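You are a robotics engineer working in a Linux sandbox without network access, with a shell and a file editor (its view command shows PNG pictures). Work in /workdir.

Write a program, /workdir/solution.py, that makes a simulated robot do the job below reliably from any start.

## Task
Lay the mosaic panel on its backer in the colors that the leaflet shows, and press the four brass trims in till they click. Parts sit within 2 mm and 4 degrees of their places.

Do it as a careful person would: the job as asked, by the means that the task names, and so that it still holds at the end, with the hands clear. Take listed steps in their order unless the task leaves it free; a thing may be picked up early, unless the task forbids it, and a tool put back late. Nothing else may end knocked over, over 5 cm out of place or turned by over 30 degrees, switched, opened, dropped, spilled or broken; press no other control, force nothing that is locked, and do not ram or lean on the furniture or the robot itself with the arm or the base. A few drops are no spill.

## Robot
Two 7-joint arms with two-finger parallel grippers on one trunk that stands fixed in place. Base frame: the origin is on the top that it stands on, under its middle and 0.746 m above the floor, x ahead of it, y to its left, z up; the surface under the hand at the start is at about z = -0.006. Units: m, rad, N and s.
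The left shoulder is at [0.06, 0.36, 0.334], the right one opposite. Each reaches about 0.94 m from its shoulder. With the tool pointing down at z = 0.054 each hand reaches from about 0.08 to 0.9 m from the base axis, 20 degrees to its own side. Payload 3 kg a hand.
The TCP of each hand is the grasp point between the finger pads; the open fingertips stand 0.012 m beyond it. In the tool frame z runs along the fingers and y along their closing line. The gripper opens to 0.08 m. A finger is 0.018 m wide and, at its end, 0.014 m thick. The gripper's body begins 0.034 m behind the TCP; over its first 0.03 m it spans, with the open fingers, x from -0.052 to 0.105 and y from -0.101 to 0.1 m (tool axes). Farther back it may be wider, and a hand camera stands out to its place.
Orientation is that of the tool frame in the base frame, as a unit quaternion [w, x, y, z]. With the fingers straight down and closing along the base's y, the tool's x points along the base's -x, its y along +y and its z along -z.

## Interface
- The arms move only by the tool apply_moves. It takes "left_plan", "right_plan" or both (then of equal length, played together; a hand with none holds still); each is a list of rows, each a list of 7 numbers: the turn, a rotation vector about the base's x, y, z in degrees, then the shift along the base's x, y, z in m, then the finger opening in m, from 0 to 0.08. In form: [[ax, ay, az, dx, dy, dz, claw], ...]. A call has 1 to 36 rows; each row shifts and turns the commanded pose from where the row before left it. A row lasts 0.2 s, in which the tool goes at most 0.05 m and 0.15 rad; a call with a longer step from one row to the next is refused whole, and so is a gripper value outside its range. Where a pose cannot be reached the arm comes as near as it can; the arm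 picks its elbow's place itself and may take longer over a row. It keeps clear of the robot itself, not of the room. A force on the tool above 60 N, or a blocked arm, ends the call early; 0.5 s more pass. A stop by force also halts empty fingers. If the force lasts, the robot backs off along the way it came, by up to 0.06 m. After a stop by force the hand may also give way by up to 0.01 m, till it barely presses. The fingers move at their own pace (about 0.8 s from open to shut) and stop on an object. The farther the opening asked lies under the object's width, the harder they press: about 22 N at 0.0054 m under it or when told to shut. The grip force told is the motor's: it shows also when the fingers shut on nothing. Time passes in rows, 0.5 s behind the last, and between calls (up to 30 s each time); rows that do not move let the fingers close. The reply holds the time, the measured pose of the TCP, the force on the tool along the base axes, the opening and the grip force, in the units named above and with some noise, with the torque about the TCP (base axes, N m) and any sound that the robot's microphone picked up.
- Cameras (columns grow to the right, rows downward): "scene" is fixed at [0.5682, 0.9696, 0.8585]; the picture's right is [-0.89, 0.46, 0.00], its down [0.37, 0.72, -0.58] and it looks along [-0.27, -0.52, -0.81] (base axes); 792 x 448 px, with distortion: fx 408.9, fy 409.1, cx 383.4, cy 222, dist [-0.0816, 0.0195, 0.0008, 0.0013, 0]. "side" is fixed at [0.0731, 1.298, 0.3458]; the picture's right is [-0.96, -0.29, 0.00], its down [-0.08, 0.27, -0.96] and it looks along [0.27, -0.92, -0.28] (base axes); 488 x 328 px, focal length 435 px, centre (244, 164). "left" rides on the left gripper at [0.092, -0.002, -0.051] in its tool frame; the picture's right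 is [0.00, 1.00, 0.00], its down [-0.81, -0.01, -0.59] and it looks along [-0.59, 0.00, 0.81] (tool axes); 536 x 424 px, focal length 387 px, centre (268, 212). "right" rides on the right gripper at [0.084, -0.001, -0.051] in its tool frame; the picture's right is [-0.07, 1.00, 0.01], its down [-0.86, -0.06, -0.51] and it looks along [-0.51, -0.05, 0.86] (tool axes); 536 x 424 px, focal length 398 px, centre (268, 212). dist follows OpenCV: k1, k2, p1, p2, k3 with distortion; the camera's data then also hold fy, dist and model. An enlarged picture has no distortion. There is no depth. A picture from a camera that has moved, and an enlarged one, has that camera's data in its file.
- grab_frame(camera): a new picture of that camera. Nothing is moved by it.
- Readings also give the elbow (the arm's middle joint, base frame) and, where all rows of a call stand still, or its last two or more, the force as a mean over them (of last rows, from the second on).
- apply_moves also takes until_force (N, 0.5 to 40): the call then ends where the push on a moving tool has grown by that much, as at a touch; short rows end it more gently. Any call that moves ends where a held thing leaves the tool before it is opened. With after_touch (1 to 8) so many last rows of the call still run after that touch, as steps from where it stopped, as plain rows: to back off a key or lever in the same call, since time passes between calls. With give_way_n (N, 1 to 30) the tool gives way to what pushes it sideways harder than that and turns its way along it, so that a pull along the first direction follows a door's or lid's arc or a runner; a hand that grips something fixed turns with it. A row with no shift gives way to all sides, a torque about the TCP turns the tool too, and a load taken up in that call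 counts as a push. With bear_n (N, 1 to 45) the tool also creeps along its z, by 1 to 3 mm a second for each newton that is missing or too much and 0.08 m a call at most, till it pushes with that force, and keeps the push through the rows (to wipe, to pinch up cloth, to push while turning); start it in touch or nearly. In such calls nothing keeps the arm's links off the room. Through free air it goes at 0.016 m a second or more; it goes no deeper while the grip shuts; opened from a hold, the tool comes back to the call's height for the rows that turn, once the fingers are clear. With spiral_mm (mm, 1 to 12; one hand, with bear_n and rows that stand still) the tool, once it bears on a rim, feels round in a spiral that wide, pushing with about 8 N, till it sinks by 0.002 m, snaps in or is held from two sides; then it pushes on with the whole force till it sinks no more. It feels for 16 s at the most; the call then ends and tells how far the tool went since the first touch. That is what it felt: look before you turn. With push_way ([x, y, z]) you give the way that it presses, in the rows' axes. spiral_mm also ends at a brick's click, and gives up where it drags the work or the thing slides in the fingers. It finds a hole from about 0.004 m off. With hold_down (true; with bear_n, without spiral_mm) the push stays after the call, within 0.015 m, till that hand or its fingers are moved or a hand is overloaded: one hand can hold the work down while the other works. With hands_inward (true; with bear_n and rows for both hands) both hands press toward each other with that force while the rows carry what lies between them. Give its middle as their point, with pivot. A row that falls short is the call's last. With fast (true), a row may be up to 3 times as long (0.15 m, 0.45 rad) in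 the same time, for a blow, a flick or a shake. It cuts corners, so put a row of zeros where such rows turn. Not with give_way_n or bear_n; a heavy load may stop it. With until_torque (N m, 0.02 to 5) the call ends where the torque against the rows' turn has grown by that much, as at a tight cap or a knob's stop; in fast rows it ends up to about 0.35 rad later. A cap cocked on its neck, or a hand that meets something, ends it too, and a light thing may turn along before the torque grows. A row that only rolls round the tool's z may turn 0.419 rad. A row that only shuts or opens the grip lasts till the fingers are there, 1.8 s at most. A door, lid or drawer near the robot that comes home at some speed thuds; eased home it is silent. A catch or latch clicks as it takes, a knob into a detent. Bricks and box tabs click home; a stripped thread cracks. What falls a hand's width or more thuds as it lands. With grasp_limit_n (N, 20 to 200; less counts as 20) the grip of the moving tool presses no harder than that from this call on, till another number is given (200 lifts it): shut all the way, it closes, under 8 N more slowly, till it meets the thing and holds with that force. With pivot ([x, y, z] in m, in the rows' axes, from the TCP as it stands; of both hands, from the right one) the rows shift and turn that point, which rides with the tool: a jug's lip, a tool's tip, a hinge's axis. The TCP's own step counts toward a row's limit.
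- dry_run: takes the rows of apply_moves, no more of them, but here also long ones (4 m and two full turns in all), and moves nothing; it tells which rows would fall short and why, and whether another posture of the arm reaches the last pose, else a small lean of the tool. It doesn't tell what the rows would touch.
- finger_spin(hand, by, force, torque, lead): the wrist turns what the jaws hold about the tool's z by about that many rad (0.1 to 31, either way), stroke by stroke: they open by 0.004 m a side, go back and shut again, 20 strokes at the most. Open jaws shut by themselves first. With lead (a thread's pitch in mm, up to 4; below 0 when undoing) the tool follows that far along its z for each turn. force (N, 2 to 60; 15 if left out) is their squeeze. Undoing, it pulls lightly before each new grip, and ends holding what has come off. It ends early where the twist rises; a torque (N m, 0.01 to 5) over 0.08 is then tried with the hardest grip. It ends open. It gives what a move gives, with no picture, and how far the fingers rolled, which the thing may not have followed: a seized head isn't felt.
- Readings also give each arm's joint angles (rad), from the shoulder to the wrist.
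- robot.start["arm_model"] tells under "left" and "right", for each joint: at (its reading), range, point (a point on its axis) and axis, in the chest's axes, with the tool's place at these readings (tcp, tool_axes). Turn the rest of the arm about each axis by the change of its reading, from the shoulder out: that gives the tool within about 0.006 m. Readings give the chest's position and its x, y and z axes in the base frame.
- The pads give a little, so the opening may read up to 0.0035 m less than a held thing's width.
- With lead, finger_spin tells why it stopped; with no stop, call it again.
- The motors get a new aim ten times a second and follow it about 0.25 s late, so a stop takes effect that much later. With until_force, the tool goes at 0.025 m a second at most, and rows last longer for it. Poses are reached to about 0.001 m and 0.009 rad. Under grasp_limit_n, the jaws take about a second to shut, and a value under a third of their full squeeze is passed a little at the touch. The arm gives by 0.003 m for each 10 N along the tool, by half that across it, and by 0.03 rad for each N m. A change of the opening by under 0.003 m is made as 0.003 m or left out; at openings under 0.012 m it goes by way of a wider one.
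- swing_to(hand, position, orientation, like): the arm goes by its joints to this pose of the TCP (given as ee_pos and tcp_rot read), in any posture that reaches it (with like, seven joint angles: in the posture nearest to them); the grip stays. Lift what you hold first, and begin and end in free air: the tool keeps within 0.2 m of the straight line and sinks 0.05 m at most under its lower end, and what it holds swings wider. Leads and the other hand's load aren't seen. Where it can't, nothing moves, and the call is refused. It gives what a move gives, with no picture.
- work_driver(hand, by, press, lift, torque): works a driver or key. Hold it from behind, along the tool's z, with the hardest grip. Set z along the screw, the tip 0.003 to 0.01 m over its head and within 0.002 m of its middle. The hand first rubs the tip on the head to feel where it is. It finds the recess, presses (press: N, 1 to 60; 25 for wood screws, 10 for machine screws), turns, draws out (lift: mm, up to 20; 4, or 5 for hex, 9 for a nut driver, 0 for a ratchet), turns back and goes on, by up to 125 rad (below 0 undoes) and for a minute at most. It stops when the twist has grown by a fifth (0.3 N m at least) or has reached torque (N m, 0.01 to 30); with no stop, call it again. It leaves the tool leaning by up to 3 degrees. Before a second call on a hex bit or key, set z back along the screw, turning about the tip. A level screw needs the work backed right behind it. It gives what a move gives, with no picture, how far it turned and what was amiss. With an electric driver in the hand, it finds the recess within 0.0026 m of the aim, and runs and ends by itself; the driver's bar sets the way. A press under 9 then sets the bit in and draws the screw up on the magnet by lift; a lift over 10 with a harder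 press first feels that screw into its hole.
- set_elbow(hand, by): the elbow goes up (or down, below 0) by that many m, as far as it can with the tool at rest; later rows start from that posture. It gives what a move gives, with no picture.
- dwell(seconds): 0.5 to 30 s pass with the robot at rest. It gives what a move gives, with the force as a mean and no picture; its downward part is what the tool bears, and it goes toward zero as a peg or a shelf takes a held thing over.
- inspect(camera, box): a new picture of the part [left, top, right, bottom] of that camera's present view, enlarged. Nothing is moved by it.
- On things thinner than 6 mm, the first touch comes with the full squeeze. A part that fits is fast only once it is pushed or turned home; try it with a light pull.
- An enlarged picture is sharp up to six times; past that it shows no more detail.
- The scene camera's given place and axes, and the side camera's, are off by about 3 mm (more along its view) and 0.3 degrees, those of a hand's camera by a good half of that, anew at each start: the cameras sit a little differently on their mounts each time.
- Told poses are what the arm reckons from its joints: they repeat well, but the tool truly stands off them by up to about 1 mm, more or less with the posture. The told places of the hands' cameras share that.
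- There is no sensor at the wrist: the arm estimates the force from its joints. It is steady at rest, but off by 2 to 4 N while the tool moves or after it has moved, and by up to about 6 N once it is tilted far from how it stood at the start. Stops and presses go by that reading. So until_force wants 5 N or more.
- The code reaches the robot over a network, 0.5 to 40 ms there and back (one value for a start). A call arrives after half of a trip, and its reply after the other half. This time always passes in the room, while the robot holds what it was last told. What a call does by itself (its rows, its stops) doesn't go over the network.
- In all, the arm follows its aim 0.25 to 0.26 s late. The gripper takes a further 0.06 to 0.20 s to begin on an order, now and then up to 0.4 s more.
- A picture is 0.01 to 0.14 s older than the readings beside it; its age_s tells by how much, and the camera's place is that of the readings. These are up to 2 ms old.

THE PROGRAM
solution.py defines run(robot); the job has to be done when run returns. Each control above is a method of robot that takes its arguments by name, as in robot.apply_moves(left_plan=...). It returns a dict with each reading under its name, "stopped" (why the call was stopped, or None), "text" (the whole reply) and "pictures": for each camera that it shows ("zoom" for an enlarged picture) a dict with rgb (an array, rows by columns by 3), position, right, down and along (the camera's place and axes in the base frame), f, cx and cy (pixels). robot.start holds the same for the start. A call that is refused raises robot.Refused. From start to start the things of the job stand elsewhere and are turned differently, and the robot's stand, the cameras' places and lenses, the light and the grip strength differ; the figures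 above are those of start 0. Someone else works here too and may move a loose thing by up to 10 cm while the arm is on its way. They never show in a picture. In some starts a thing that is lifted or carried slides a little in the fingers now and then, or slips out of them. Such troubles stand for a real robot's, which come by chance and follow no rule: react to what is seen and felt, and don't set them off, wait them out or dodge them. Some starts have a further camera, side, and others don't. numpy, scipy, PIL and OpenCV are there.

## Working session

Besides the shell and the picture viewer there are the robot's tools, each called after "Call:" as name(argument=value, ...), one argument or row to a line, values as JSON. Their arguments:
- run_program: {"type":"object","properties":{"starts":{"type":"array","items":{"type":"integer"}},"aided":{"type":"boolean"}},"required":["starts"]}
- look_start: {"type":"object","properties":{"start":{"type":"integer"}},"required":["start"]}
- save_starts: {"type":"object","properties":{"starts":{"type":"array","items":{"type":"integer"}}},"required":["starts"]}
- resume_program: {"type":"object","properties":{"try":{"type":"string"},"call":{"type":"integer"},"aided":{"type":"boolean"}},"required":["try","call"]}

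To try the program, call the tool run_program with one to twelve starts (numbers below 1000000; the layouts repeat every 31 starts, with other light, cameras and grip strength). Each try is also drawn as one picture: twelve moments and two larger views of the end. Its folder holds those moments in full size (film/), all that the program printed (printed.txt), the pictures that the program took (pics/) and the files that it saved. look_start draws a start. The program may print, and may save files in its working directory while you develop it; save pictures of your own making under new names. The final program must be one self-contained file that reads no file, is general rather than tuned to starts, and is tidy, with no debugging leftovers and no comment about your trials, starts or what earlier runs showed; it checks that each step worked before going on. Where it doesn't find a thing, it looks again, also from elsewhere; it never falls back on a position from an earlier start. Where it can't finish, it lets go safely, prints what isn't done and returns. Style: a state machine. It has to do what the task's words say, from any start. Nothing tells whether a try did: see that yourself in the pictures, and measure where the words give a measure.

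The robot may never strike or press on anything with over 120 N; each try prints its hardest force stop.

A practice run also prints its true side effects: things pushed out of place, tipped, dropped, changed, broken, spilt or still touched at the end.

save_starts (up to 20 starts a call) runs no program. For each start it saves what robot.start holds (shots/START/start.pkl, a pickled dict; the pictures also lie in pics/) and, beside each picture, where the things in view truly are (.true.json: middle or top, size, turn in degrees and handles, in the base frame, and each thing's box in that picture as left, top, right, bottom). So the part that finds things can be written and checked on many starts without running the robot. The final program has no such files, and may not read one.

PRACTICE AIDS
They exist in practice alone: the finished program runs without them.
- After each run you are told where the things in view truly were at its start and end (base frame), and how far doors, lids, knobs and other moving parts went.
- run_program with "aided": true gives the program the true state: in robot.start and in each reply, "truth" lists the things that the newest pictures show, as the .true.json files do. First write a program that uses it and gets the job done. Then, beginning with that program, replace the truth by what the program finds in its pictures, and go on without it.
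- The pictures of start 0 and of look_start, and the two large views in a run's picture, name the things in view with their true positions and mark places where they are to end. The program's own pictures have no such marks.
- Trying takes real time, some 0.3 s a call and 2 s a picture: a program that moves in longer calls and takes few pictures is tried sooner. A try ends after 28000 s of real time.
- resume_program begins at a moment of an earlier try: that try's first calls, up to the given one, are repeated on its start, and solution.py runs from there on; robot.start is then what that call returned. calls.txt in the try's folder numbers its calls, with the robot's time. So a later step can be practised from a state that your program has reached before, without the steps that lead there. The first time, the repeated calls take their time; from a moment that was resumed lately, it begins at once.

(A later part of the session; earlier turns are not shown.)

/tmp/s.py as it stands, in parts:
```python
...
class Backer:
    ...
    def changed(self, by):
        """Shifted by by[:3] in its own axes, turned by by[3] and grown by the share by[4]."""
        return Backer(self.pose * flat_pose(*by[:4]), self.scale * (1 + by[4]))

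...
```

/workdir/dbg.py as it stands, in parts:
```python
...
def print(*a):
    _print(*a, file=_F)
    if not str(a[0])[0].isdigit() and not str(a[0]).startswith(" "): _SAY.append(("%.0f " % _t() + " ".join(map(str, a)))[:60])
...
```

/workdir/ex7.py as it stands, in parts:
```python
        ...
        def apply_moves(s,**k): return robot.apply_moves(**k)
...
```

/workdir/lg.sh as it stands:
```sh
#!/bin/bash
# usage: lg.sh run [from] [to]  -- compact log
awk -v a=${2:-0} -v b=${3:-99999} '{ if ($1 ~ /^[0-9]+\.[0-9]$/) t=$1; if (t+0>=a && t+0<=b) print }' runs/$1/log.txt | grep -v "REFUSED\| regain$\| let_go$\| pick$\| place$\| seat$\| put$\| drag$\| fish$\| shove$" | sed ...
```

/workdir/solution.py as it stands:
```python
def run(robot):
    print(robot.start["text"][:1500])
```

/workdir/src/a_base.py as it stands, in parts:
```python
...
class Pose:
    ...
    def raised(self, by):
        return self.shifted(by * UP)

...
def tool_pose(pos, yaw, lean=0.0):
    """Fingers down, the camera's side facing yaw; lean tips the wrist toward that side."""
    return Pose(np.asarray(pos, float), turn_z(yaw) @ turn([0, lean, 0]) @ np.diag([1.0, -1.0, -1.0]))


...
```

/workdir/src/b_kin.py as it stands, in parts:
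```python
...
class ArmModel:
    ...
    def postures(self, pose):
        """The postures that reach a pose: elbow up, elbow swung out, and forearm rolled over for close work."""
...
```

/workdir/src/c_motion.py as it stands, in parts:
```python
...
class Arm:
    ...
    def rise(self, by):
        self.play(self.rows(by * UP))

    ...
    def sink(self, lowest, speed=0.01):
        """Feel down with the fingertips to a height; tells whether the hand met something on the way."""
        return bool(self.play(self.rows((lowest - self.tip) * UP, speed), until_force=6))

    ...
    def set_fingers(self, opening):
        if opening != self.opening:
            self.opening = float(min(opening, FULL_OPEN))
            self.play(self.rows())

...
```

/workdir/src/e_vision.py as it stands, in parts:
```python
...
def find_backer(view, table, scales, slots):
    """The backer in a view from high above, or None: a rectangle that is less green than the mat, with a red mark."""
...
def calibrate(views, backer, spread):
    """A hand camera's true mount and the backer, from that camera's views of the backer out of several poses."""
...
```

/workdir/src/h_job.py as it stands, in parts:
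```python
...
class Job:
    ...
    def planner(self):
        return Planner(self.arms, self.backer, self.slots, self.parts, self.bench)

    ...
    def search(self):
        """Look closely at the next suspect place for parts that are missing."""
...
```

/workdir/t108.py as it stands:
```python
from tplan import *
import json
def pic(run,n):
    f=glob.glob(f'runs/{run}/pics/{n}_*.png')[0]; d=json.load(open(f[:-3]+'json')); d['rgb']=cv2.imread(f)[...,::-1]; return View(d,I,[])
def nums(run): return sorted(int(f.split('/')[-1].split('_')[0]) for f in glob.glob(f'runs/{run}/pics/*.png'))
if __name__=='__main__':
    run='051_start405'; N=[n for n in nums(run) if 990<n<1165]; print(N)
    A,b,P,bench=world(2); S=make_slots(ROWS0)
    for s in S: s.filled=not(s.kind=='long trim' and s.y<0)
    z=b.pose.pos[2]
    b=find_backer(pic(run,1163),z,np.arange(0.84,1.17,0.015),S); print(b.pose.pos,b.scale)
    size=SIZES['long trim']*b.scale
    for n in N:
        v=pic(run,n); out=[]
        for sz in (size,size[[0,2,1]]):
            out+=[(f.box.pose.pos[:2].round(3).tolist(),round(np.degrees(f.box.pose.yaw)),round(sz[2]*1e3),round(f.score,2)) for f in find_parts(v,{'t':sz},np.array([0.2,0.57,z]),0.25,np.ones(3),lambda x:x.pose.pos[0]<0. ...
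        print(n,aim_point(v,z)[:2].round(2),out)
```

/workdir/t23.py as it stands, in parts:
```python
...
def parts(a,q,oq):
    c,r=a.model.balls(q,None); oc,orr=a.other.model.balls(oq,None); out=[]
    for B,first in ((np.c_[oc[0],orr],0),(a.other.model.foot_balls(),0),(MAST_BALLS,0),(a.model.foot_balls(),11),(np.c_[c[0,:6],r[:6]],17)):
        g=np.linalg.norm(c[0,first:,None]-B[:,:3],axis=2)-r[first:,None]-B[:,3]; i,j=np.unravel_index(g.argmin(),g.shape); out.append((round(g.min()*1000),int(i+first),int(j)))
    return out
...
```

```bash
cd /workdir && python - <<'E'
import glob,re,collections
C=collections.Counter()
for f in sorted(glob.glob('runs/*/log.txt')):
    st=None; L=open(f).read().split('\n')
    for i,l in enumerate(L):
        m=re.match(r'\s*([\d.]+) ([a-z_]+)$',l)
        if m: st=m.groups()
        if 'touch' in l and st: C[st[1]]+=1
        if 'passed its limit' in l and 'heard' in l: print(f[5:-8],*st,l.split('stopped')[2].split(':')[0],'|',L[i-1].strip()[:40],'|',L[i+1].strip()[:40])
print(C)
E
```

```text
027_start3 107.8 gauge  (right hand) | ASTRAY t=117.3 right [ 0.325 -0.219  0.0 | gauge: stopped (right hand): the force o
029_start1 281.3 let_go  in row 24 (left hand) | 281.3 let_go | touch 32.3 over table, 37.3 over lowest
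030_start1 39.2 gauge  in row 13 (right hand) | 39.2 gauge | touch 11.4 over table, 14.9 over lowest
030_start1 39.2 gauge  in row 1 (right hand) | touch 11.4 over table, 14.9 over lowest | backer [ 0.3548 -0.1209 -0.0051] -92.80 
030_start1 3107.4 latch  in row 2 (right hand) | touch 27.3 over table, 3.7 over lowest | latch: the brass short trim of step 7 ha
037_start12 142.4 pick  in row 14 (left hand) | #26 box 0.90 d [ 1.5 -0.7  0. ] [-0.   0 | touch 0.1 over table, 6.1 over lowest
037_start13 520.4 pick  in row 14 (left hand) | #49 box 0.93 d [0.7 0.  0. ] [ 0.   0.   | touch 0.1 over table, 6.1 over lowest
037_start14 1304.6 pick  in row 14 (left hand) | #123 box 0.95 d [ 0.1 -0.5 -0. ] [-0.  - | touch 0.2 over table, 6.2 over lowest
037_start17 1134.3 drag  in row 9 (left hand) | touch 22.3 over table, 14.1 over lowest | drag: the hand was stopped by force
037_start17 1149.7 drag  in row 6 (left hand) | touch 22.1 over table, 13.9 over lowest | drag: the hand was stopped by force
037_start17 1164.8 drag  in row 9 (left hand) | touch 22.3 over table, 14.1 over lowest | drag: the hand was stopped by force
037_start17 1180.5 drag  in row 6 (left hand) | touch 22.2 over table, 14.0 over lowest | drag: the hand was stopped by force
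037_start17 1195.6 drag  in row 6 (left hand) | touch 22.2 over table, 14.0 over lowest | drag: the hand was stopped by force
037_start18 546.4 pick  in row 14 (left hand) | #46 box 0.70 d [-0.3  0.2 -0. ] [ 0.  -0 | touch 0.1 over table, 6.1 over lowest
037_start19 721.6 pick  in row 14 (left hand) | #63 box 0.93 d [-0.5 -0.4  0. ] [-0.   0 | touch -0.1 over table, 5.9 over lowest
037_start20 328.6 pick  in row 14 (right hand) | #34 box 0.96 d [ 1.5 -0.2  0. ] [-0.   0 | touch -0.3 over table, 5.7 over lowest
041_start17 958.0 drag  in row 6 (right hand) | touch 22.7 over table, 14.4 over lowest | drag: the hand was stopped by force
041_start31 928.2 pick  in row 14 (left hand) | #81 box 0.97 d [ 0.6 -0.  -0. ] [ 0.  -0 | touch 0.6 over table, 6.6 over lowest
041_start33 43.4 gauge  in row 14 (left hand) | 43.4 gauge | touch 6.8 over table, 12.1 over lowest
041_start40 1213.4 pick  in row 14 (left hand) | #97 box 0.98 d [0.6 0.9 0. ] [ 0.  -0.   | touch 0.1 over table, 6.1 over lowest
041_start45 134.9 pick  in row 14 (left hand) | #26 box 0.97 d [-0.4  0.4  0. ] [ 0.  -0 | touch 0.2 over table, 6.2 over lowest
041_start45 299.8 drag  in row 15 (left hand) | #31 backer 0.90 d [-11.7   1.2  -0. ] 0. | touch 12.7 over table, 3.7 over lowest
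044_start23 998.5 latch  in row 2 (right hand) | press 14 1.4 [-2.9, -0.6, 17.0] | latch: the hand was stopped by force
045_start217 678.9 pick  in row 18 (left hand) | #60 box 0.97 d [ 1.3 -0.3  0. ] [-0.  -0 | touch 0.1 over table, 6.1 over lowest
045_start225 167.5 put  in row 12 (left hand) | REFUSED left [0.408 0.588 0.152] [-1.21  | touch 4.7 over table, 10.1 over lowest
046_start62 558.1 pick  in row 18 (left hand) | #46 box 0.90 d [-0.1 -0.4 -0. ] [ 0.  -0 | touch 0.2 over table, 6.2 over lowest
046_start85 38.6 gauge  (right hand) | touch 7.1 over table, 12.2 over lowest | gauge: the hand was stopped by force
046_start85 133.5 gauge  (right hand) | touch 15.6 over table, 12.2 over lowest | gauge: the hand was stopped by force
047_start100 49.5 gauge  in row 14 (right hand) | 49.5 gauge | touch 14.4 over table, 12.0 over lowest
047_start105 133.3 pick  in row 21 (left hand) | #26 box 0.96 d [-0.1  0.2 -0. ] [-0.  -0 | touch 0.3 over table, 6.3 over lowest
047_start108 655.6 put  in row 14 (left hand) | 655.6 put | touch 1.4 over table, 7.8 over lowest
048_start235 187.7 drag  in row 2 (left hand) | touch 13.4 over table, 4.4 over lowest | drag: the hand was stopped by force
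048_start241 1301.1 drag  in row 8 (left hand) | touch 22.7 over table, 13.8 over lowest | drag: the hand was stopped by force
048_start246 640.4 pick  in row 19 (left hand) | #48 box 0.95 d [-0.3  0.2  0. ] [ 0.  -0 | touch -0.1 over table, 5.9 over lowest
050_start316 1302.8 fish  in row 1 (right hand) | 1302.8 fish | fish: the hand was stopped by force
050_start319 501.8 pick  in row 18 (left hand) | #40 box 0.96 d [-3. -0.  0.] [0. 0. 0.] | touch 0.5 over table, 6.5 over lowest
050_start319 1416.5 drag  in row 6 (left hand) | touch 22.3 over table, 14.5 over lowest | drag: the hand was stopped by force
050_start334 1401.8 pick  in row 21 (left hand) | #97 box 0.98 d [-3. -0. -0.] [-0.  0. -0 | touch 0.4 over table, 6.4 over lowest
Counter({'pick': 2015, 'place': 1432, 'seat': 1148, 'put': 525, 'drag': 428, 'latch': 306, 'gauge': 98, 'shove': 96, 'let_go': 54, 'survey': 14, 'tip_over': 3, 'inspect': 3})
```

```bash
cd /workdir && cat > probe_touch.py <<'E'


def run(robot):
    j = Job(robot); state = j.clear
    while state != j.choose:
        state = state()
    rng = np.random.default_rng(1); pl = j.planner()
    spots = list(pl.spots(j.parts[0], [], np.array([0.05, 0.05, 0.01])))
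    rng.shuffle(spots); jobs = []
    for s in spots:
        pose = tool_pose(np.append(s.pose.pos[:2], j.room.table + TIP), rng.uniform(0, 6.28))
        for arm in j.arms:
            q, strain = arm.postures([pose, pose.raised(HOVER)])
            if len(q):
                jobs.append((arm, q[strain.argmin()])); break
        if len(jobs) == 40: break
    jobs.sort(key=lambda x: x[0].name)
    for speed in (0.004, 0.01, 0.016):
        n = stops = 0; hs = []
        for arm, q in jobs:
            try:
                arm.set_fingers(0.029); arm.go(q); arm.rise(-0.012)
                for _ in range(10 if speed < 0.012 else 4):
                    n += 1
                    try:
                        arm.sink(j.room.table - 6 * MM, speed); hs.append((arm.tip - j.room.table, arm.reply[arm.name + "_ft_force"][2]))
                    except ForceStop: stops += 1
                    arm.rise(rng.uniform(6, 9) * MM)
                arm.rise(0.04)
            except Setback as e: pass
        print(speed, n, stops, np.mean(hs, 0).round(5), np.std(hs, 0).round(5), [l for l in arm.reply["text"].split("\n") if "stops so far" in l])
E
cat src/*.py probe_touch.py > solution.py; python -c "import solution"
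```

```text
(no output)
```

Call:
run_program(
  starts=[416,45,319,334],
  aided=true,
)

```text
start 416: the program ran to its end; ended at 240 s after 159 calls; force stops 1, the hardest at 60 N; side effects: none; picture: runs/053_start416/film.png
truly, at the start (base frame, m): ribbed backer middle [0.35, 0.116, 0.002], turned -90.0 degrees; long white tile middle [0.375, 0.365, -0.001], turned -98.0 degrees; short black tile middle [0.118, -0.046, -0.001], turned 123.0 degrees; medium brown tile middle [0.242, 0.478, -0.001], turned -87.0 degrees; medium green tile middle [0.337, 0.49, -0.001], turned -68.0 degrees; long brown tile middle [0.234, -0.134, -0.001], turned 6.0 degrees; short white tile middle [0.35, -0.065, -0.001], turned -84.0 degrees; short brown tile middle [0.31, -0.064, -0.001], turned 95.0 degrees; medium white tile middle [0.449, 0.348, -0.001], turned -86.0 degrees; long black tile middle [0.26, 0.356, -0.001], turned -94.0 degrees; long green tile middle [0.325, 0.325, -0.001], turned 92.0 degrees; medium black tile middle [0.417, 0.439, -0.001], turned -75.0 degrees; short brown tile middle [0.402, -0.079, -0.001], turned -66.0 degrees; medium brown tile middle [0.447, 0.509, -0.001], turned -70.0 degrees; short green tile middle [0.198, -0.062, -0.001], turned -78.0 degrees; long white tile middle [0.142, 0.489, -0.001], turned 117.0 degrees
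truly, at the end (base frame, m): ribbed backer middle [0.35, 0.116, 0.002], turned -90.0 degrees; long white tile middle [0.375, 0.365, -0.001], turned -98.0 degrees; medium brown tile middle [0.242, 0.478, -0.001], turned -87.0 degrees; medium green tile middle [0.337, 0.49, -0.001], turned -68.0 degrees; long brown tile middle [0.234, -0.134, -0.001], turned 6.0 degrees; short white tile middle [0.35, -0.065, -0.001], turned -84.0 degrees; short brown tile middle [0.31, -0.064, -0.001], turned 95.0 degrees; medium white tile middle [0.449, 0.348, -0.001], turned -86.0 degrees; long black tile middle [0.26, 0.356, -0.001], turned -94.0 degrees; long green tile middle [0.325, 0.325, -0.001], turned 92.0 degrees; medium black tile middle [0.417, 0.439, -0.001], turned -75.0 degrees; short brown tile middle [0.402, -0.079, -0.001], turned -66.0 degrees; medium brown tile middle [0.447, 0.509, -0.001], turned -70.0 degrees; short green tile middle [0.198, -0.062, -0.001], turned -78.0 degrees; long white tile middle [0.142, 0.489, -0.001], turned 117.0 degrees; short brass trim middle [0.276, -0.211, 0.002], turned 109.0 degrees
0.004 10 0 [-9.00e-05  1.07e+00] [1.1000e-04 7.0576e-01] ['stops so far: 1, the hardest at 60 N']
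0.01 10 0 [-6.00e-05  1.15e+00] [1.000e-04 6.233e-01] ['stops so far: 1, the hardest at 60 N']
0.016 4 0 [-1.400e-04  1.025e+00] [8.0000e-05 5.3561e-01] ['stops so far: 1, the hardest at 60 N']

start 45: the program ran to its end; ended at 3817 s after 2498 calls; force stops 18, the hardest at 65 N; side effects: none; picture: runs/053_start45/film.png
truly, at the start (base frame, m): ribbed backer middle [0.4, 0.397, -0.001], turned -94.0 degrees; long white tile middle [0.243, 0.574, -0.004], turned 86.0 degrees; short black tile middle [0.285, 0.199, -0.004], turned 85.0 degrees; medium brown tile middle [0.509, 0.749, -0.004], turned -103.0 degrees; medium green tile middle [0.196, 0.175, -0.004], turned 74.0 degrees; long brown tile middle [0.125, 0.507, -0.004], turned -75.0 degrees; short white tile middle [0.147, 0.731, -0.004], turned -115.0 degrees; short brown tile middle [0.329, 0.793, -0.004], turned 100.0 degrees; medium white tile middle [0.377, 0.174, -0.004], turned -102.0 degrees; long black tile middle [0.385, 0.762, -0.004], turned -79.0 degrees; long green tile middle [0.363, 0.623, -0.004], turned 102.0 degrees; medium black tile middle [0.33, 0.2, -0.004], turned -94.0 degrees; short brown tile middle [0.441, 0.187, -0.004], turned -96.0 degrees; medium brown tile middle [0.425, 0.641, -0.004], turned 82.0 degrees; short green tile middle [0.451, 0.765, -0.004], turned 55.0 degrees; long white tile middle [0.478, 0.625, -0.004], turned 89.0 degrees
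truly, at the end (base frame, m): ribbed backer middle [0.4, 0.397, -0.001], turned -94.0 degrees; long white tile middle [0.243, 0.574, -0.004], turned 86.0 degrees; short black tile middle [0.285, 0.199, -0.004], turned 85.0 degrees; medium brown tile middle [0.509, 0.749, -0.004], turned -103.0 degrees; medium green tile middle [0.196, 0.175, -0.004], turned 74.0 degrees; long brown tile middle [0.125, 0.507, -0.004], turned -75.0 degrees; short white tile middle [0.147, 0.767, -0.004], turned -113.0 degrees; short brown tile middle [0.329, 0.793, -0.004], turned 100.0 degrees; medium white tile middle [0.377, 0.174, -0.004], turned -102.0 degrees; long black tile middle [0.385, 0.762, -0.004], turned -79.0 degrees; long green tile middle [0.363, 0.623, -0.004], turned 102.0 degrees; medium black tile middle [0.33, 0.2, -0.004], turned -94.0 degrees; short brown tile middle [0.441, 0.187, -0.004], turned -96.0 degrees; medium brown tile middle [0.425, 0.641, -0.004], turned 82.0 degrees; short green tile middle [0.451, 0.765, -0.004], turned 55.0 degrees; long white tile middle [0.478, 0.625, -0.004], turned 89.0 degrees
0.004 400 0 [-1.14000e-03  1.75025e+00] [0.00316 0.70007] []
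0.01 400 13 [-8.50000e-04  1.89354e+00] [0.00353 1.0676 ] ['stops so far: 13, the hardest at 63 N']
0.016 160 5 [-5.80000e-04  2.40258e+00] [0.00379 0.87694] ['stops so far: 18, the hardest at 65 N']

start 319: the program ran to its end; ended at 225 s after 151 calls; force stops 0; side effects: none; picture: runs/053_start319/film.png
truly, at the start (base frame, m): ribbed backer middle [0.355, -0.058, 0.005], turned -88.0 degrees; long white tile middle [0.289, 0.159, 0.002], turned 92.0 degrees; short black tile middle [0.071, -0.167, 0.002], turned -75.0 degrees; medium brown tile middle [0.231, 0.328, 0.002], turned -71.0 degrees; medium green tile middle [0.42, 0.301, 0.002], turned -96.0 degrees; long brown tile middle [0.37, -0.424, 0.002], turned -152.0 degrees; short white tile middle [0.268, -0.284, 0.002], turned -70.0 degrees; short brown tile middle [0.382, -0.247, 0.002], turned -78.0 degrees; medium white tile middle [0.043, 0.168, 0.002], turned -128.0 degrees; long black tile middle [0.415, 0.145, 0.002], turned -96.0 degrees; long green tile middle [0.3, 0.309, 0.002], turned 100.0 degrees; medium black tile middle [0.364, 0.28, 0.002], turned -80.0 degrees; short brown tile middle [0.373, -0.32, 0.002], turned -113.0 degrees; medium brown tile middle [0.338, 0.153, 0.002], turned 109.0 degrees; short green tile middle [0.32, -0.294, 0.002], turned -113.0 degrees; long white tile middle [0.247, 0.142, 0.002], turned 97.0 degrees
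truly, at the end (base frame, m): ribbed backer middle [0.355, -0.058, 0.005], turned -88.0 degrees; long white tile middle [0.289, 0.159, 0.002], turned 92.0 degrees; short black tile middle [0.071, -0.167, 0.002], turned -75.0 degrees; medium brown tile middle [0.231, 0.328, 0.002], turned -71.0 degrees; medium green tile middle [0.42, 0.301, 0.002], turned -96.0 degrees; long brown tile middle [0.37, -0.424, 0.002], turned -152.0 degrees; short white tile middle [0.268, -0.284, 0.002], turned -70.0 degrees; short brown tile middle [0.382, -0.247, 0.002], turned -78.0 degrees; medium white tile middle [0.043, 0.168, 0.002], turned -128.0 degrees; long black tile middle [0.415, 0.145, 0.002], turned -96.0 degrees; long green tile middle [0.3, 0.309, 0.002], turned 100.0 degrees; medium black tile middle [0.364, 0.28, 0.002], turned -80.0 degrees; short brown tile middle [0.373, -0.32, 0.002], turned -113.0 degrees; medium brown tile middle [0.338, 0.153, 0.002], turned 109.0 degrees; short green tile middle [0.32, -0.294, 0.002], turned -113.0 degrees; long white tile middle [0.247, 0.142, 0.002], turned 97.0 degrees
0.004 10 0 [0.00066 0.05   ] [7.0000e-05 5.9203e-01] []
0.01 10 0 [ 6.6e-04 -6.7e-01] [1.1000e-04 5.7801e-01] []
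0.016 4 0 [ 0.00069 -0.325  ] [8.0000e-05 6.0982e-01] []

start 334: the program ran to its end; ended at 146 s after 92 calls; force stops 0; side effects: none; picture: runs/053_start334/film.png
truly, at the start (base frame, m): ribbed backer middle [0.342, -0.122, 0.008], turned -92.0 degrees; long white tile middle [0.272, 0.112, 0.005], turned 93.0 degrees; short black tile middle [0.297, -0.32, 0.005], turned -87.0 degrees; medium brown tile middle [0.283, 0.238, 0.005], turned -94.0 degrees; medium green tile middle [0.423, 0.242, 0.005], turned -83.0 degrees; long brown tile middle [0.373, 0.098, 0.005], turned 99.0 degrees; short white tile middle [0.367, -0.319, 0.005], turned -107.0 degrees; short brown tile middle [0.213, -0.309, 0.005], turned -59.0 degrees; medium white tile middle [0.368, 0.249, 0.005], turned 81.0 degrees; long black tile middle [0.319, 0.095, 0.005], turned 89.0 degrees; long green tile middle [0.187, 0.11, 0.005], turned -79.0 degrees; medium black tile middle [0.422, -0.331, 0.005], turned -90.0 degrees; short brown tile middle [0.083, -0.233, 0.005], turned -120.0 degrees; medium brown tile middle [0.328, 0.252, 0.005], turned -98.0 degrees; short green tile middle [0.083, 0.121, 0.005], turned 109.0 degrees; long white tile middle [0.427, 0.104, 0.005], turned 87.0 degrees
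truly, at the end (base frame, m): ribbed backer middle [0.342, -0.122, 0.008], turned -92.0 degrees; long white tile middle [0.272, 0.112, 0.005], turned 93.0 degrees; short black tile middle [0.297, -0.32, 0.005], turned -87.0 degrees; medium brown tile middle [0.283, 0.238, 0.005], turned -94.0 degrees; medium green tile middle [0.423, 0.242, 0.005], turned -83.0 degrees; long brown tile middle [0.373, 0.098, 0.005], turned 99.0 degrees; short white tile middle [0.367, -0.319, 0.005], turned -107.0 degrees; short brown tile middle [0.213, -0.309, 0.005], turned -59.0 degrees; medium white tile middle [0.368, 0.249, 0.005], turned 81.0 degrees; long black tile middle [0.319, 0.095, 0.005], turned 89.0 degrees; long green tile middle [0.187, 0.11, 0.005], turned -79.0 degrees; medium black tile middle [0.422, -0.331, 0.005], turned -90.0 degrees; short brown tile middle [0.083, -0.233, 0.005], turned -120.0 degrees; medium brown tile middle [0.328, 0.252, 0.005], turned -98.0 degrees; short green tile middle [0.083, 0.121, 0.005], turned 109.0 degrees; long white tile middle [0.427, 0.104, 0.005], turned 87.0 degrees
  return _methods._mean(a, axis=axis, dtype=dtype,
  ret = ret.dtype.type(ret / rcount)
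  ret = _var(a, axis=axis, dtype=dtype, out=out, ddof=ddof,
  arrmean = um.true_divide(arrmean, div, out=arrmean,
  ret = ret.dtype.type(ret / rcount)
0.004 0 0 nan nan []
0.01 0 0 nan nan []
0.016 0 0 nan nan []
```

View /workdir/runs/053_start45/film.png

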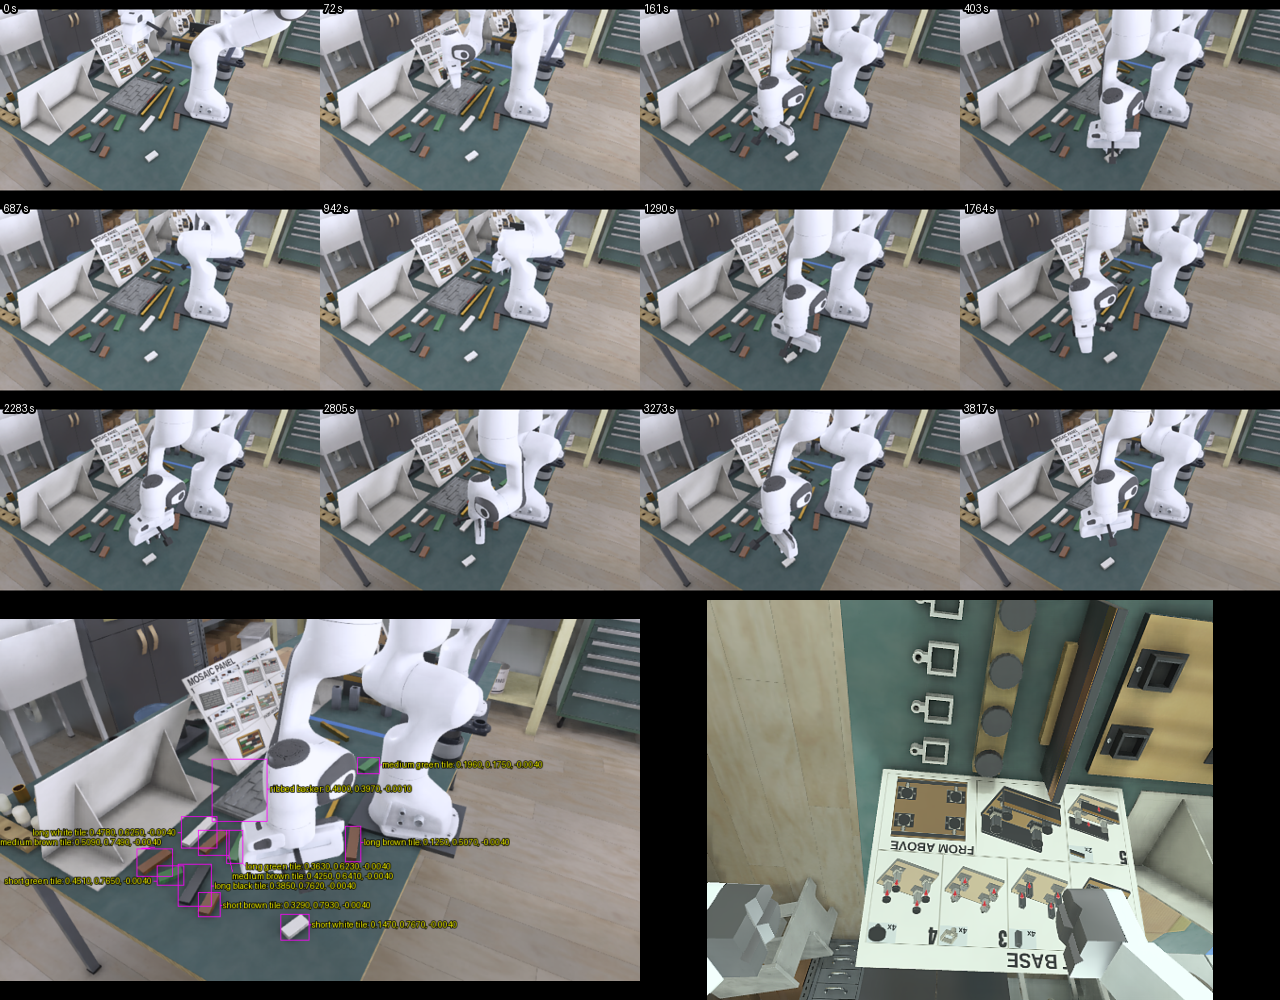

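```bash
cd /workdir && python - <<'E'
L=[l.split() for l in open('runs/053_start45/calls.txt') if l[0].isdigit()]
out=[];prev=0;cur=[]
for n,t,_,k,*r in L:
    t=float(t)
    if k=='swing_to':
        if len(cur)>10: out.append((n,cur))
        cur=[]
    else: cur.append(t-prev)
    prev=t
for n,c in out[:40]: print(n,' '.join('%.1f'%x for x in c[1:21:2]))
E
```

```text
124 3.8 3.1 3.0 2.8 2.9 2.8 3.0 2.9 2.8 3.6
148 4.0 3.2 3.3 3.2 3.4 3.2 3.1 2.8 3.2 3.2
172 3.9 3.4 3.2 2.8 3.1 3.0 3.1 3.4 3.1 2.9
196 4.1 2.9 3.4 3.0 3.1 3.2 3.1 3.1 3.5 3.2
220 1.8 3.2 3.0 3.3 3.3 2.9 3.3 3.4 3.0 3.3
243 3.8 2.9 2.9 2.8 3.1 3.2 2.8 3.0 3.1 2.7
267 4.2 2.8 2.9 3.5 2.8 3.3 3.2 3.2 3.2 3.3
291 3.9 2.7 3.1 3.1 3.1 2.6 3.0 2.9 2.9 3.3
315 4.1 3.1 3.4 3.3 2.9 3.4 3.3 3.0 3.5 3.1
340 3.7 2.8 3.0 2.7 2.7 3.0 3.2 2.8 3.3 2.8
364 4.0 3.1 2.9 2.7 2.8 2.5 2.5 2.9 2.9 3.1
387 4.0 3.5 3.4 3.2 3.4 3.4 2.7 2.8 2.9 2.8
412 3.9 2.7 2.8 2.9 2.6 3.3 3.1 3.0 2.7 3.0
437 4.2 3.2 3.0 3.0 2.8 2.9 3.0 3.4 3.4 2.9
461 4.0 3.4 2.7 3.1 3.5 3.3 3.2 2.9 3.0 3.4
485 1.0 3.1 2.5 3.8 3.0 2.8 2.9 3.4 2.9 3.0
508 4.1 3.0 3.7 3.3 3.3 3.2 3.3 2.9 2.7 2.7
533 3.8 2.9 3.1 2.7 3.0 2.7 2.7 2.7 3.1 2.9
557 1.3 3.2 3.4 3.4 3.1 3.4 2.8 2.9 3.3 3.4
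581 4.0 3.1 3.4 3.2 3.5 3.3 2.8 2.9 3.1 3.3
605 4.0 2.8 2.9 3.2 2.6 2.7 2.8 3.0 2.8 3.4
629 3.8 3.1 3.3 3.1 2.8 3.2 3.0 2.7 2.9 2.8
653 1.5 3.2 3.2 3.1 3.2 3.1 3.2 3.1 3.4 2.8
677 3.8 3.0 2.9 3.0 3.3 3.2 2.8 3.3 2.8 3.4
701 4.2 3.5 3.2 3.1 3.1 2.9 3.3 2.9 3.2 2.9
725 3.9 2.9 2.8 2.6 3.2 2.9 3.4 2.9 3.4 3.2
749 4.2 2.9 3.1 2.8 3.0 3.0 3.1 3.1 3.3 3.3
773 3.7 2.8 2.8 3.1 3.0 2.8 2.6 3.3 3.3 3.1
796 4.1 3.2 2.7 3.2 2.9 2.8 2.7 3.3 2.8 3.4
820 4.1 3.1 2.9 3.5 3.3 3.5 2.8 3.3 3.0 3.0
844 3.9 2.9 2.9 2.9 3.0 3.1 2.8 2.9 3.1 3.0
868 4.2 3.3 3.4 3.3 3.2 3.1 2.8 2.9 3.1 3.2
892 4.1 3.0 3.2 3.1 3.2 3.2 3.2 3.2 3.3 2.8
915 4.2 2.9 3.1 3.2 3.1 2.8 2.9 3.3 3.0 2.8
940 4.0 3.1 3.3 3.4 3.3 3.0 3.2 3.2 2.9 3.2
964 4.0 3.3 3.4 3.2 2.8 3.0 2.9 3.4 2.8 2.9
989 4.1 2.9 3.4 2.8 2.8 3.0 3.1 2.8 3.4 3.2
1013 3.8 3.3 3.2 3.4 3.1 3.2 3.2 2.9 2.7 2.9
1036 4.1 2.8 3.0 2.9 3.3 3.0 2.8 3.1 3.0 3.3
1060 4.3 3.1 3.1 3.4 3.3 3.1 3.1 3.0 3.4 2.8
```

```bash
cd /workdir && python - <<'E'
import glob,re,collections,numpy as np
R=[]
for f in sorted(glob.glob('runs/0[45]*/log.txt')):
    st=None; H=collections.defaultdict(list)
    for l in open(f):
        m=re.match(r'\s*([\d.]+) ([a-z_]+)$',l.rstrip())
        if m: st=m.group(2)
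        m=re.search(r'touch (\S+) over table, (\S+) over',l)
        if m: H[st].append((float(m.group(1)),float(m.group(2))))
    if len(H['pick'])>3 and len(H['seat'])>3: R.append((np.median([h[0] for h in H['pick']]),np.median([h[1]-4 for h in H['seat']]),f[5:-8]))
R.sort(); print(len(R)); print(*[(round(float(a),2),round(float(b),2),c) for a,b,c in R[:6]+R[-6:]],sep='\n')
E
sed -n '1,100p' runs/053_start45/calls.txt | awk '{printf "%s%s%.1f ", ($4=="grab_frame"?"\n" $1 " ":""), substr($4,1,1), $2-p; p=$2}'; echo; ./lg.sh 041_start45 0 140; grep -n "def calibrate" -A42 src/*.py | cut -d- -f3-
```

```text
49
(-0.9, -0.95, '044_start28')
(-0.4, -0.7, '048_start241')
(-0.4, -0.3, '044_start21')
(-0.3, -0.2, '047_start102')
(-0.2, -0.4, '048_start246')
(-0.2, -0.4, '050_start316')
(0.3, 0.2, '047_start105')
(0.3, 0.2, '050_start334')
(0.4, 0.2, '045_start207')
(0.5, 0.3, '041_start31')
(0.5, 0.3, '050_start319')
(0.5, 0.4, '047_start85')
a1.2 a1.2 s2.8 s3.0 s2.8 s2.9 s2.7 a0.7 
9 g0.0 s2.9 a0.7 
12 g0.1 s3.4 a0.8 
15 g0.0 s2.7 a0.7 
18 g0.1 s2.6 a0.7 
21 g0.0 s3.9 a0.8 
24 g0.0 s1.5 a0.7 
27 g0.1 s1.9 a0.7 
30 g0.0 s1.8 a0.7 
33 g0.1 s1.5 a0.8 
36 g0.0 s3.5 s1.5 a0.8 
40 g0.0 s2.2 a0.7 
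43 g0.0 s1.9 a0.7 
46 g0.1 s2.8 a0.7 
49 g0.1 s1.6 a0.7 
52 g0.0 a2.0 s1.9 a3.1 a0.9 s3.1 s2.0 s2.8 s2.4 s1.7 s2.4 s3.7 a0.9 
65 g0.0 s2.3 a0.7 
68 g0.1 s6.8 a0.7 
71 g0.0 s3.0 a0.7 
74 g0.0 s1.9 a0.8 
77 g0.0 a2.4 s2.1 a0.7 
81 g0.0 s2.8 a0.7 
84 g0.1 s3.8 s2.9 s2.1 s2.2 a0.7 
90 g0.0 s2.8 a1.5 
93 g0.0 s3.0 a0.8 
96 g0.0 s2.2 a0.7 
99 g0.0 a2.8 
 0.0 clear
 11.0 find
 33.6 scout
 48.1 gauge
 touch 7.7 over table, 11.8 over lowest
 backer [ 0.4005 0.3977 -0.0093] -93.59 deg scale 1.0615 [[1. , 1.4, 1.4]), array([-0. , 0.3, -0.6])]
 104.5 survey
 parts 19 of 19, cpu 6.1
 134.9 CHOOSE left pick None long tile [0.243 0.575] [0.027 0.093] lean 0 cost 1.2 cpu 14.6
 #26 box 0.97 d [-0.4 0.4 0. ] [ 0. -0. 0.7]
 heard None | stopped stopped in row 14 (left hand): the force on the tool passed its limit 
 touch 0.2 over table, 6.2 over lowest
 width -0.7
src/e_vision.py:360:def calibrate(views, backer, spread):
    """A hand camera's true mount and the backer, from that camera's views of the backer out of several poses."""
    shift, height, yaw, scale = spread

    def mount(values):
        return Pose(values[5:8], turn(values[8:11]))

    def settle(values):
        for view, slack in zip(views, values[11:].reshape(-1, 6)):
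            view.pose = (view.told * mount(values)).nudged(slack)
        return backer.changed(values)

    def look(values, width):
        at = settle(values)
        return [sight_backer(view, at, [], width, []) for view in views]

    def misses(values, found):
        at = settle(values)
        return [s.misses(at.to_world(s.points)) for s in found]

    spread = ([shift, shift, height, yaw, scale] + [2.5 * MM] * 3 + [0.004] * 3
              + ([0.15 * MM] * 3 + [0.0005] * 3) * len(views))
    values, _, _, agreement = fit_lines(look, misses, spread, 12 * MM)
    if agreement.mean() < 0.6:
        raise Setback("the backer was not seen well enough to gauge the camera")
    return mount(values), settle(values)
```

```bash
cd /workdir && cat > t112.py <<'E'
from t108 import *
run='053_start45'; print(nums(run))
b=None
for n in (9,12,15,18,21):
    if b:=find_backer(pic(run,n),0.0,np.arange(0.84,1.17,0.015),[]): break
print(n,b.pose.pos,b.scale)
V=[pic(run,n) for n in (40,43,46,49,52)]
m,b1=calibrate(V,b,(0.02,0.02,0.05,0.03)); print(b1.pose.pos,b1.scale,m.pos)
m,b2=calibrate(V,b1.changed([0,0,-0.0093-b1.pose.pos[2],0,0]),(0.02,0.3*MM,0.05,0.03)); print(b2.pose.pos,b2.scale,m.pos)
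E
python t112.py; grep -h -A1 " gauge$" runs/0{47,48,50}*/log.txt | grep touch | awk '{printf "%s ", $5}'
cat > solution.py <<'E'
def run(robot):
    print(robot.start["text"][:330], robot.start["stopped"])
    for k in range(3):
        robot.apply_moves(left_plan=[[0, 0, 0, 0, 0, 0.005, 0]])
        r = robot.apply_moves(left_plan=[[0, 0, 0, 0, 0, -0.0008, 0]] * 20, until_force=6)
        print(r["left_ee_pos"], r["left_ft_force"], r["stopped"][:20])
E
```

```text
[0, 0, 0, 0, 12, 15, 19, 22, 26, 30, 33, 36, 40, 43, 48, 52, 55, 59, 62, 80, 83, 87, 90, 94, 99, 102, 110, 113, 117, 120]
11.7 12.2 13.0 11.7 11.9 12.1 11.9 11.0 11.6 11.7 12.5 12.8 10.9 10.8 11.4 11.9 11.4 12.1 12.0 14.6 15.4 15.5 14.4 14.4 Traceback (most recent call last):
  File "/workdir/t112.py", line 5, in <module>
    if b:=find_backer(pic(run,n),0.0,np.arange(0.84,1.17,0.015),[]): break
                      ~~~^^^^^^^
  File "/workdir/t108.py", line 4, in pic
    f=glob.glob(f'runs/{run}/pics/{n}_*.png')[0]; d=json.load(open(f[:-3]+'json')); d['rgb']=cv2.imread(f)[...,::-1]; return View(d,I,[])
      ~~~~~~~~~~~~~~~~~~~~~~~~~~~~~~~~~~~~~~~^^^
IndexError: list index out of range
```

Call:
resume_program(
  try="053_start45",
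  call=55,
)

```text
start 45: the program ran to its end; ended at 80 s after 6 calls; force stops 0; side effects: mosaic backer is still touched; picture: runs/054_start45/film.png
truly, at the start (base frame, m): ribbed backer middle [0.4, 0.397, -0.001], turned -94.0 degrees; long white tile middle [0.243, 0.574, -0.004], turned 86.0 degrees; short black tile middle [0.285, 0.199, -0.004], turned 85.0 degrees; medium brown tile middle [0.509, 0.749, -0.004], turned -103.0 degrees; medium green tile middle [0.196, 0.175, -0.004], turned 74.0 degrees; long brown tile middle [0.125, 0.507, -0.004], turned -75.0 degrees; short white tile middle [0.147, 0.731, -0.004], turned -115.0 degrees; short brown tile middle [0.329, 0.793, -0.004], turned 100.0 degrees; medium white tile middle [0.377, 0.174, -0.004], turned -102.0 degrees; long black tile middle [0.385, 0.762, -0.004], turned -79.0 degrees; long green tile middle [0.363, 0.623, -0.004], turned 102.0 degrees; medium black tile middle [0.33, 0.2, -0.004], turned -94.0 degrees; short brown tile middle [0.441, 0.187, -0.004], turned -96.0 degrees; medium brown tile middle [0.425, 0.641, -0.004], turned 82.0 degrees; short green tile middle [0.451, 0.765, -0.004], turned 55.0 degrees; long white tile middle [0.478, 0.625, -0.004], turned 89.0 degrees
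truly, at the end (base frame, m): ribbed backer middle [0.4, 0.397, -0.001], turned -94.0 degrees; long white tile middle [0.243, 0.574, -0.004], turned 86.0 degrees; short black tile middle [0.285, 0.199, -0.004], turned 85.0 degrees; medium brown tile middle [0.509, 0.749, -0.004], turned -103.0 degrees; medium green tile middle [0.196, 0.175, -0.004], turned 74.0 degrees; long brown tile middle [0.125, 0.507, -0.004], turned -75.0 degrees; short white tile middle [0.147, 0.731, -0.004], turned -115.0 degrees; short brown tile middle [0.329, 0.793, -0.004], turned 100.0 degrees; medium white tile middle [0.377, 0.174, -0.004], turned -102.0 degrees; long black tile middle [0.385, 0.762, -0.004], turned -79.0 degrees; long green tile middle [0.363, 0.623, -0.004], turned 102.0 degrees; medium black tile middle [0.33, 0.2, -0.004], turned -94.0 degrees; short brown tile middle [0.441, 0.187, -0.004], turned -96.0 degrees; medium brown tile middle [0.425, 0.641, -0.004], turned 82.0 degrees; short green tile middle [0.451, 0.765, -0.004], turned 55.0 degrees; long white tile middle [0.478, 0.625, -0.004], turned 89.0 degrees
time_s: 70.8
left_ee_pos: [0.4142, 0.3967, 0.0227]
left_tcp_rot: [0.001, -0.355, 0.935, 0.0]
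left_ft_force: [-1.5, 0.4, 3.9]
left_torque: [-0.12, -0.04, -0.16]
left_gripper_width: 0.0
left_grasp_force: 44.3
left_joint angles: [-0.096, 0.305, -0.003, 2.806, 0.019, 0.028, 0.609]
left_elbow: [0.2329, 0.377, 0.6111]
right_ee_pos: [0 stopped in row 13 (left hand): the force on the tool changed by as much as was asked; the commanded pose now lies on the row's line, as far along as the tool got
[0.4147, 0.397, 0.0195] [-1.0, -0.4, 1.9] stopped in row 9 (le
[0.4148, 0.3969, 0.0197] [-1.3, -0.8, 1.7] stopped in row 8 (le
[0.4145, 0.3969, 0.0196] [-1.3, 1.2, 0.2] stopped in row 9 (le
```

```bash
cd /workdir && python - <<'E'
import glob,re,collections,numpy as np
D=collections.defaultdict(list)
for f in sorted(glob.glob('runs/0[45]*/log.txt')):
    st=None; H=collections.defaultdict(list)
    for l in open(f):
        m=re.match(r'\s*([\d.]+) ([a-z_]+)$',l.rstrip())
        if m: st=m.group(2)
        if 'CHOOSE' in l: lean=' lean 0 ' not in l
        m=re.search(r'touch (\S+) over table, (\S+) over',l)
        if m and not (st=='pick' and lean): H[st].append(float(m.group(2)))
    for k in ('pick','seat'):
        if len(H[k])>3: D[k]+=list(np.array(H[k])-np.median(H[k]))
for k,v in D.items(): print(k,len(v),np.histogram(v,[-9,-1,-.5,.5,1,1.5,2,3,4,6,30]))
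E
grep -n "touch(\|sink(" src/*.py
```

```text
pick 1197 (array([   0,   13, 1164,   17,    1,    0,    0,    0,    0,    2]), array([-9. , -1. , -0.5,  0.5,  1. ,  1.5,  2. ,  3. ,  4. ,  6. , 30. ]))
seat 733 (array([  0,  10, 717,   5,   1,   0,   0,   0,   0,   0]), array([-9. , -1. , -0.5,  0.5,  1. ,  1.5,  2. ,  3. ,  4. ,  6. , 30. ]))
src/c_motion.py:198:    def sink(self, lowest, speed=0.01):
src/c_motion.py:202:    def touch(self, lowest):
src/c_motion.py:205:            met = self.sink(lowest)
src/c_motion.py:208:            met = self.sink(lowest, speed=0.005)
src/c_motion.py:334:        if self.holds and self.touch(expected - 8 * MM) > expected + 6 * MM:
src/h_job.py:213:        height = arm.touch(point[2] - 15 * MM)
src/h_job.py:301:        floor = arm.touch(box.bottom - 6 * MM)
src/h_job.py:316:        if arm.sink(arm.tip - HOVER - (5 if move.tips else 9) * MM):
src/h_job.py:413:        arm.touch(box.top - 8 * MM)
src/h_job.py:444:        lack = arm.touch(level - 7 * MM) - level
src/h_job.py:462:        if arm.touch(top - 4 * MM) > top + 1.5 * MM:
src/h_job.py:472:        arm.touch(seat.top - 3.5 * MM)
src/h_job.py:539:            arm.sink(self.room.table)
```

```bash
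cd /workdir && python - <<'E'
import glob,re,collections,numpy as np
D=collections.defaultdict(list)
for f in sorted(glob.glob('runs/0[45]*/log.txt')):
    st=None
    for l in open(f):
        m=re.match(r'\s*([\d.]+) ([a-z_]+)$',l.rstrip())
        if m: st=m.group(2)
        if 'CHOOSE' in l: trim='trim' in l
        m=re.search(r'touch (\S+) over table, (\S+) over',l)
        if m and st=='place': D[trim].append(float(m.group(2))-7)
        if m and st=='latch': D['latch'].append(float(m.group(2))-3.5)
for k,v in D.items(): print(k,len(v),*np.histogram(v,[-9,-1,-.5,.5,1,1.5,2,2.5,3,4,6,30]))
E
grep -B12 -A6 "passed its limit" runs/050_start319/log.txt | tail -22 | cut -c1-140;  grep -B6 -A3 "passed its limit" runs/050_start316/log.txt | cut -c1-140
```

```text
False 718 [  5  21 105  19   2  13  20  88 378  67   0] [-9.  -1.  -0.5  0.5  1.   1.5  2.   2.5  3.   4.   6.  30. ]
True 194 [ 3  1 33 36 66 38  7  7  2  0  1] [-9.  -1.  -0.5  0.5  1.   1.5  2.   2.5  3.   4.   6.  30. ]
latch 193 [ 0  2 43 34 77 35  2  0  0  0  0] [-9.  -1.  -0.5  0.5  1.   1.5  2.   2.5  3.   4.   6.  30. ]
    #41 backer 0.92 d [0.4 0.  0.4] 0.12 deg
    touch 22.0 over table, 10.0 over lowest
--
    #89 box 0.74 d [ 0.  -0.1 -0.1] [0. 0. 0.]
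    #89 backer 0.90 d [ 0.1 -0.3  0.1] -0.13 deg
    touch 24.9 over table, 8.9 over lowest
1409.9 latch
    touch 29.4 over table, 5.3 over lowest
    press 14 1.7 [-0.8, 1.5, 9.3]
    heard snap | stopped None
    press 28 0.7 [-3.8, 5.3, 21.1]
1416.5 CHOOSE left drag None None [ 0.301 -0.063] [0.045 0.002] lean 0 cost -0.1 cpu 0.2 
1416.5 drag
    #90 backer 0.82 d [-0.   0.2  0. ] 0.13 deg
    touch 22.3 over table, 14.5 over lowest
    heard None | stopped stopped in row 6 (left hand): the force on the tool passed its limit a
drag: the hand was stopped by force
1427.5 let_go
1431.7 regain
    #91 backer 0.84 d [ 0.6 -0.2  0. ] -0.05 deg
1434.3 CHOOSE left drag None None [ 0.302 -0.063] [0.045 0.002] lean 0 cost -0.3 cpu 0.2 
1434.3 drag
    #104 stray brass 122 0.00 None
    #107 stray brass 122 0.00 None
    #110 stray brass 122 0.00 None
    #113 stray brass 122 0.68 (array([ 0.384, -0.443,  0.01 ]), 'yaw 163 tilt 13 h 11')
1302.8 CHOOSE right fish None short trim [ 0.384 -0.443] [0.006 0.058] lean 0 cost 1.7 cpu 0.9 
1302.8 fish
    heard None | stopped stopped in row 1 (right hand): the force on the tool passed its limit 
fish: the hand was stopped by force
1325.1 let_go
1329.2 regain
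```

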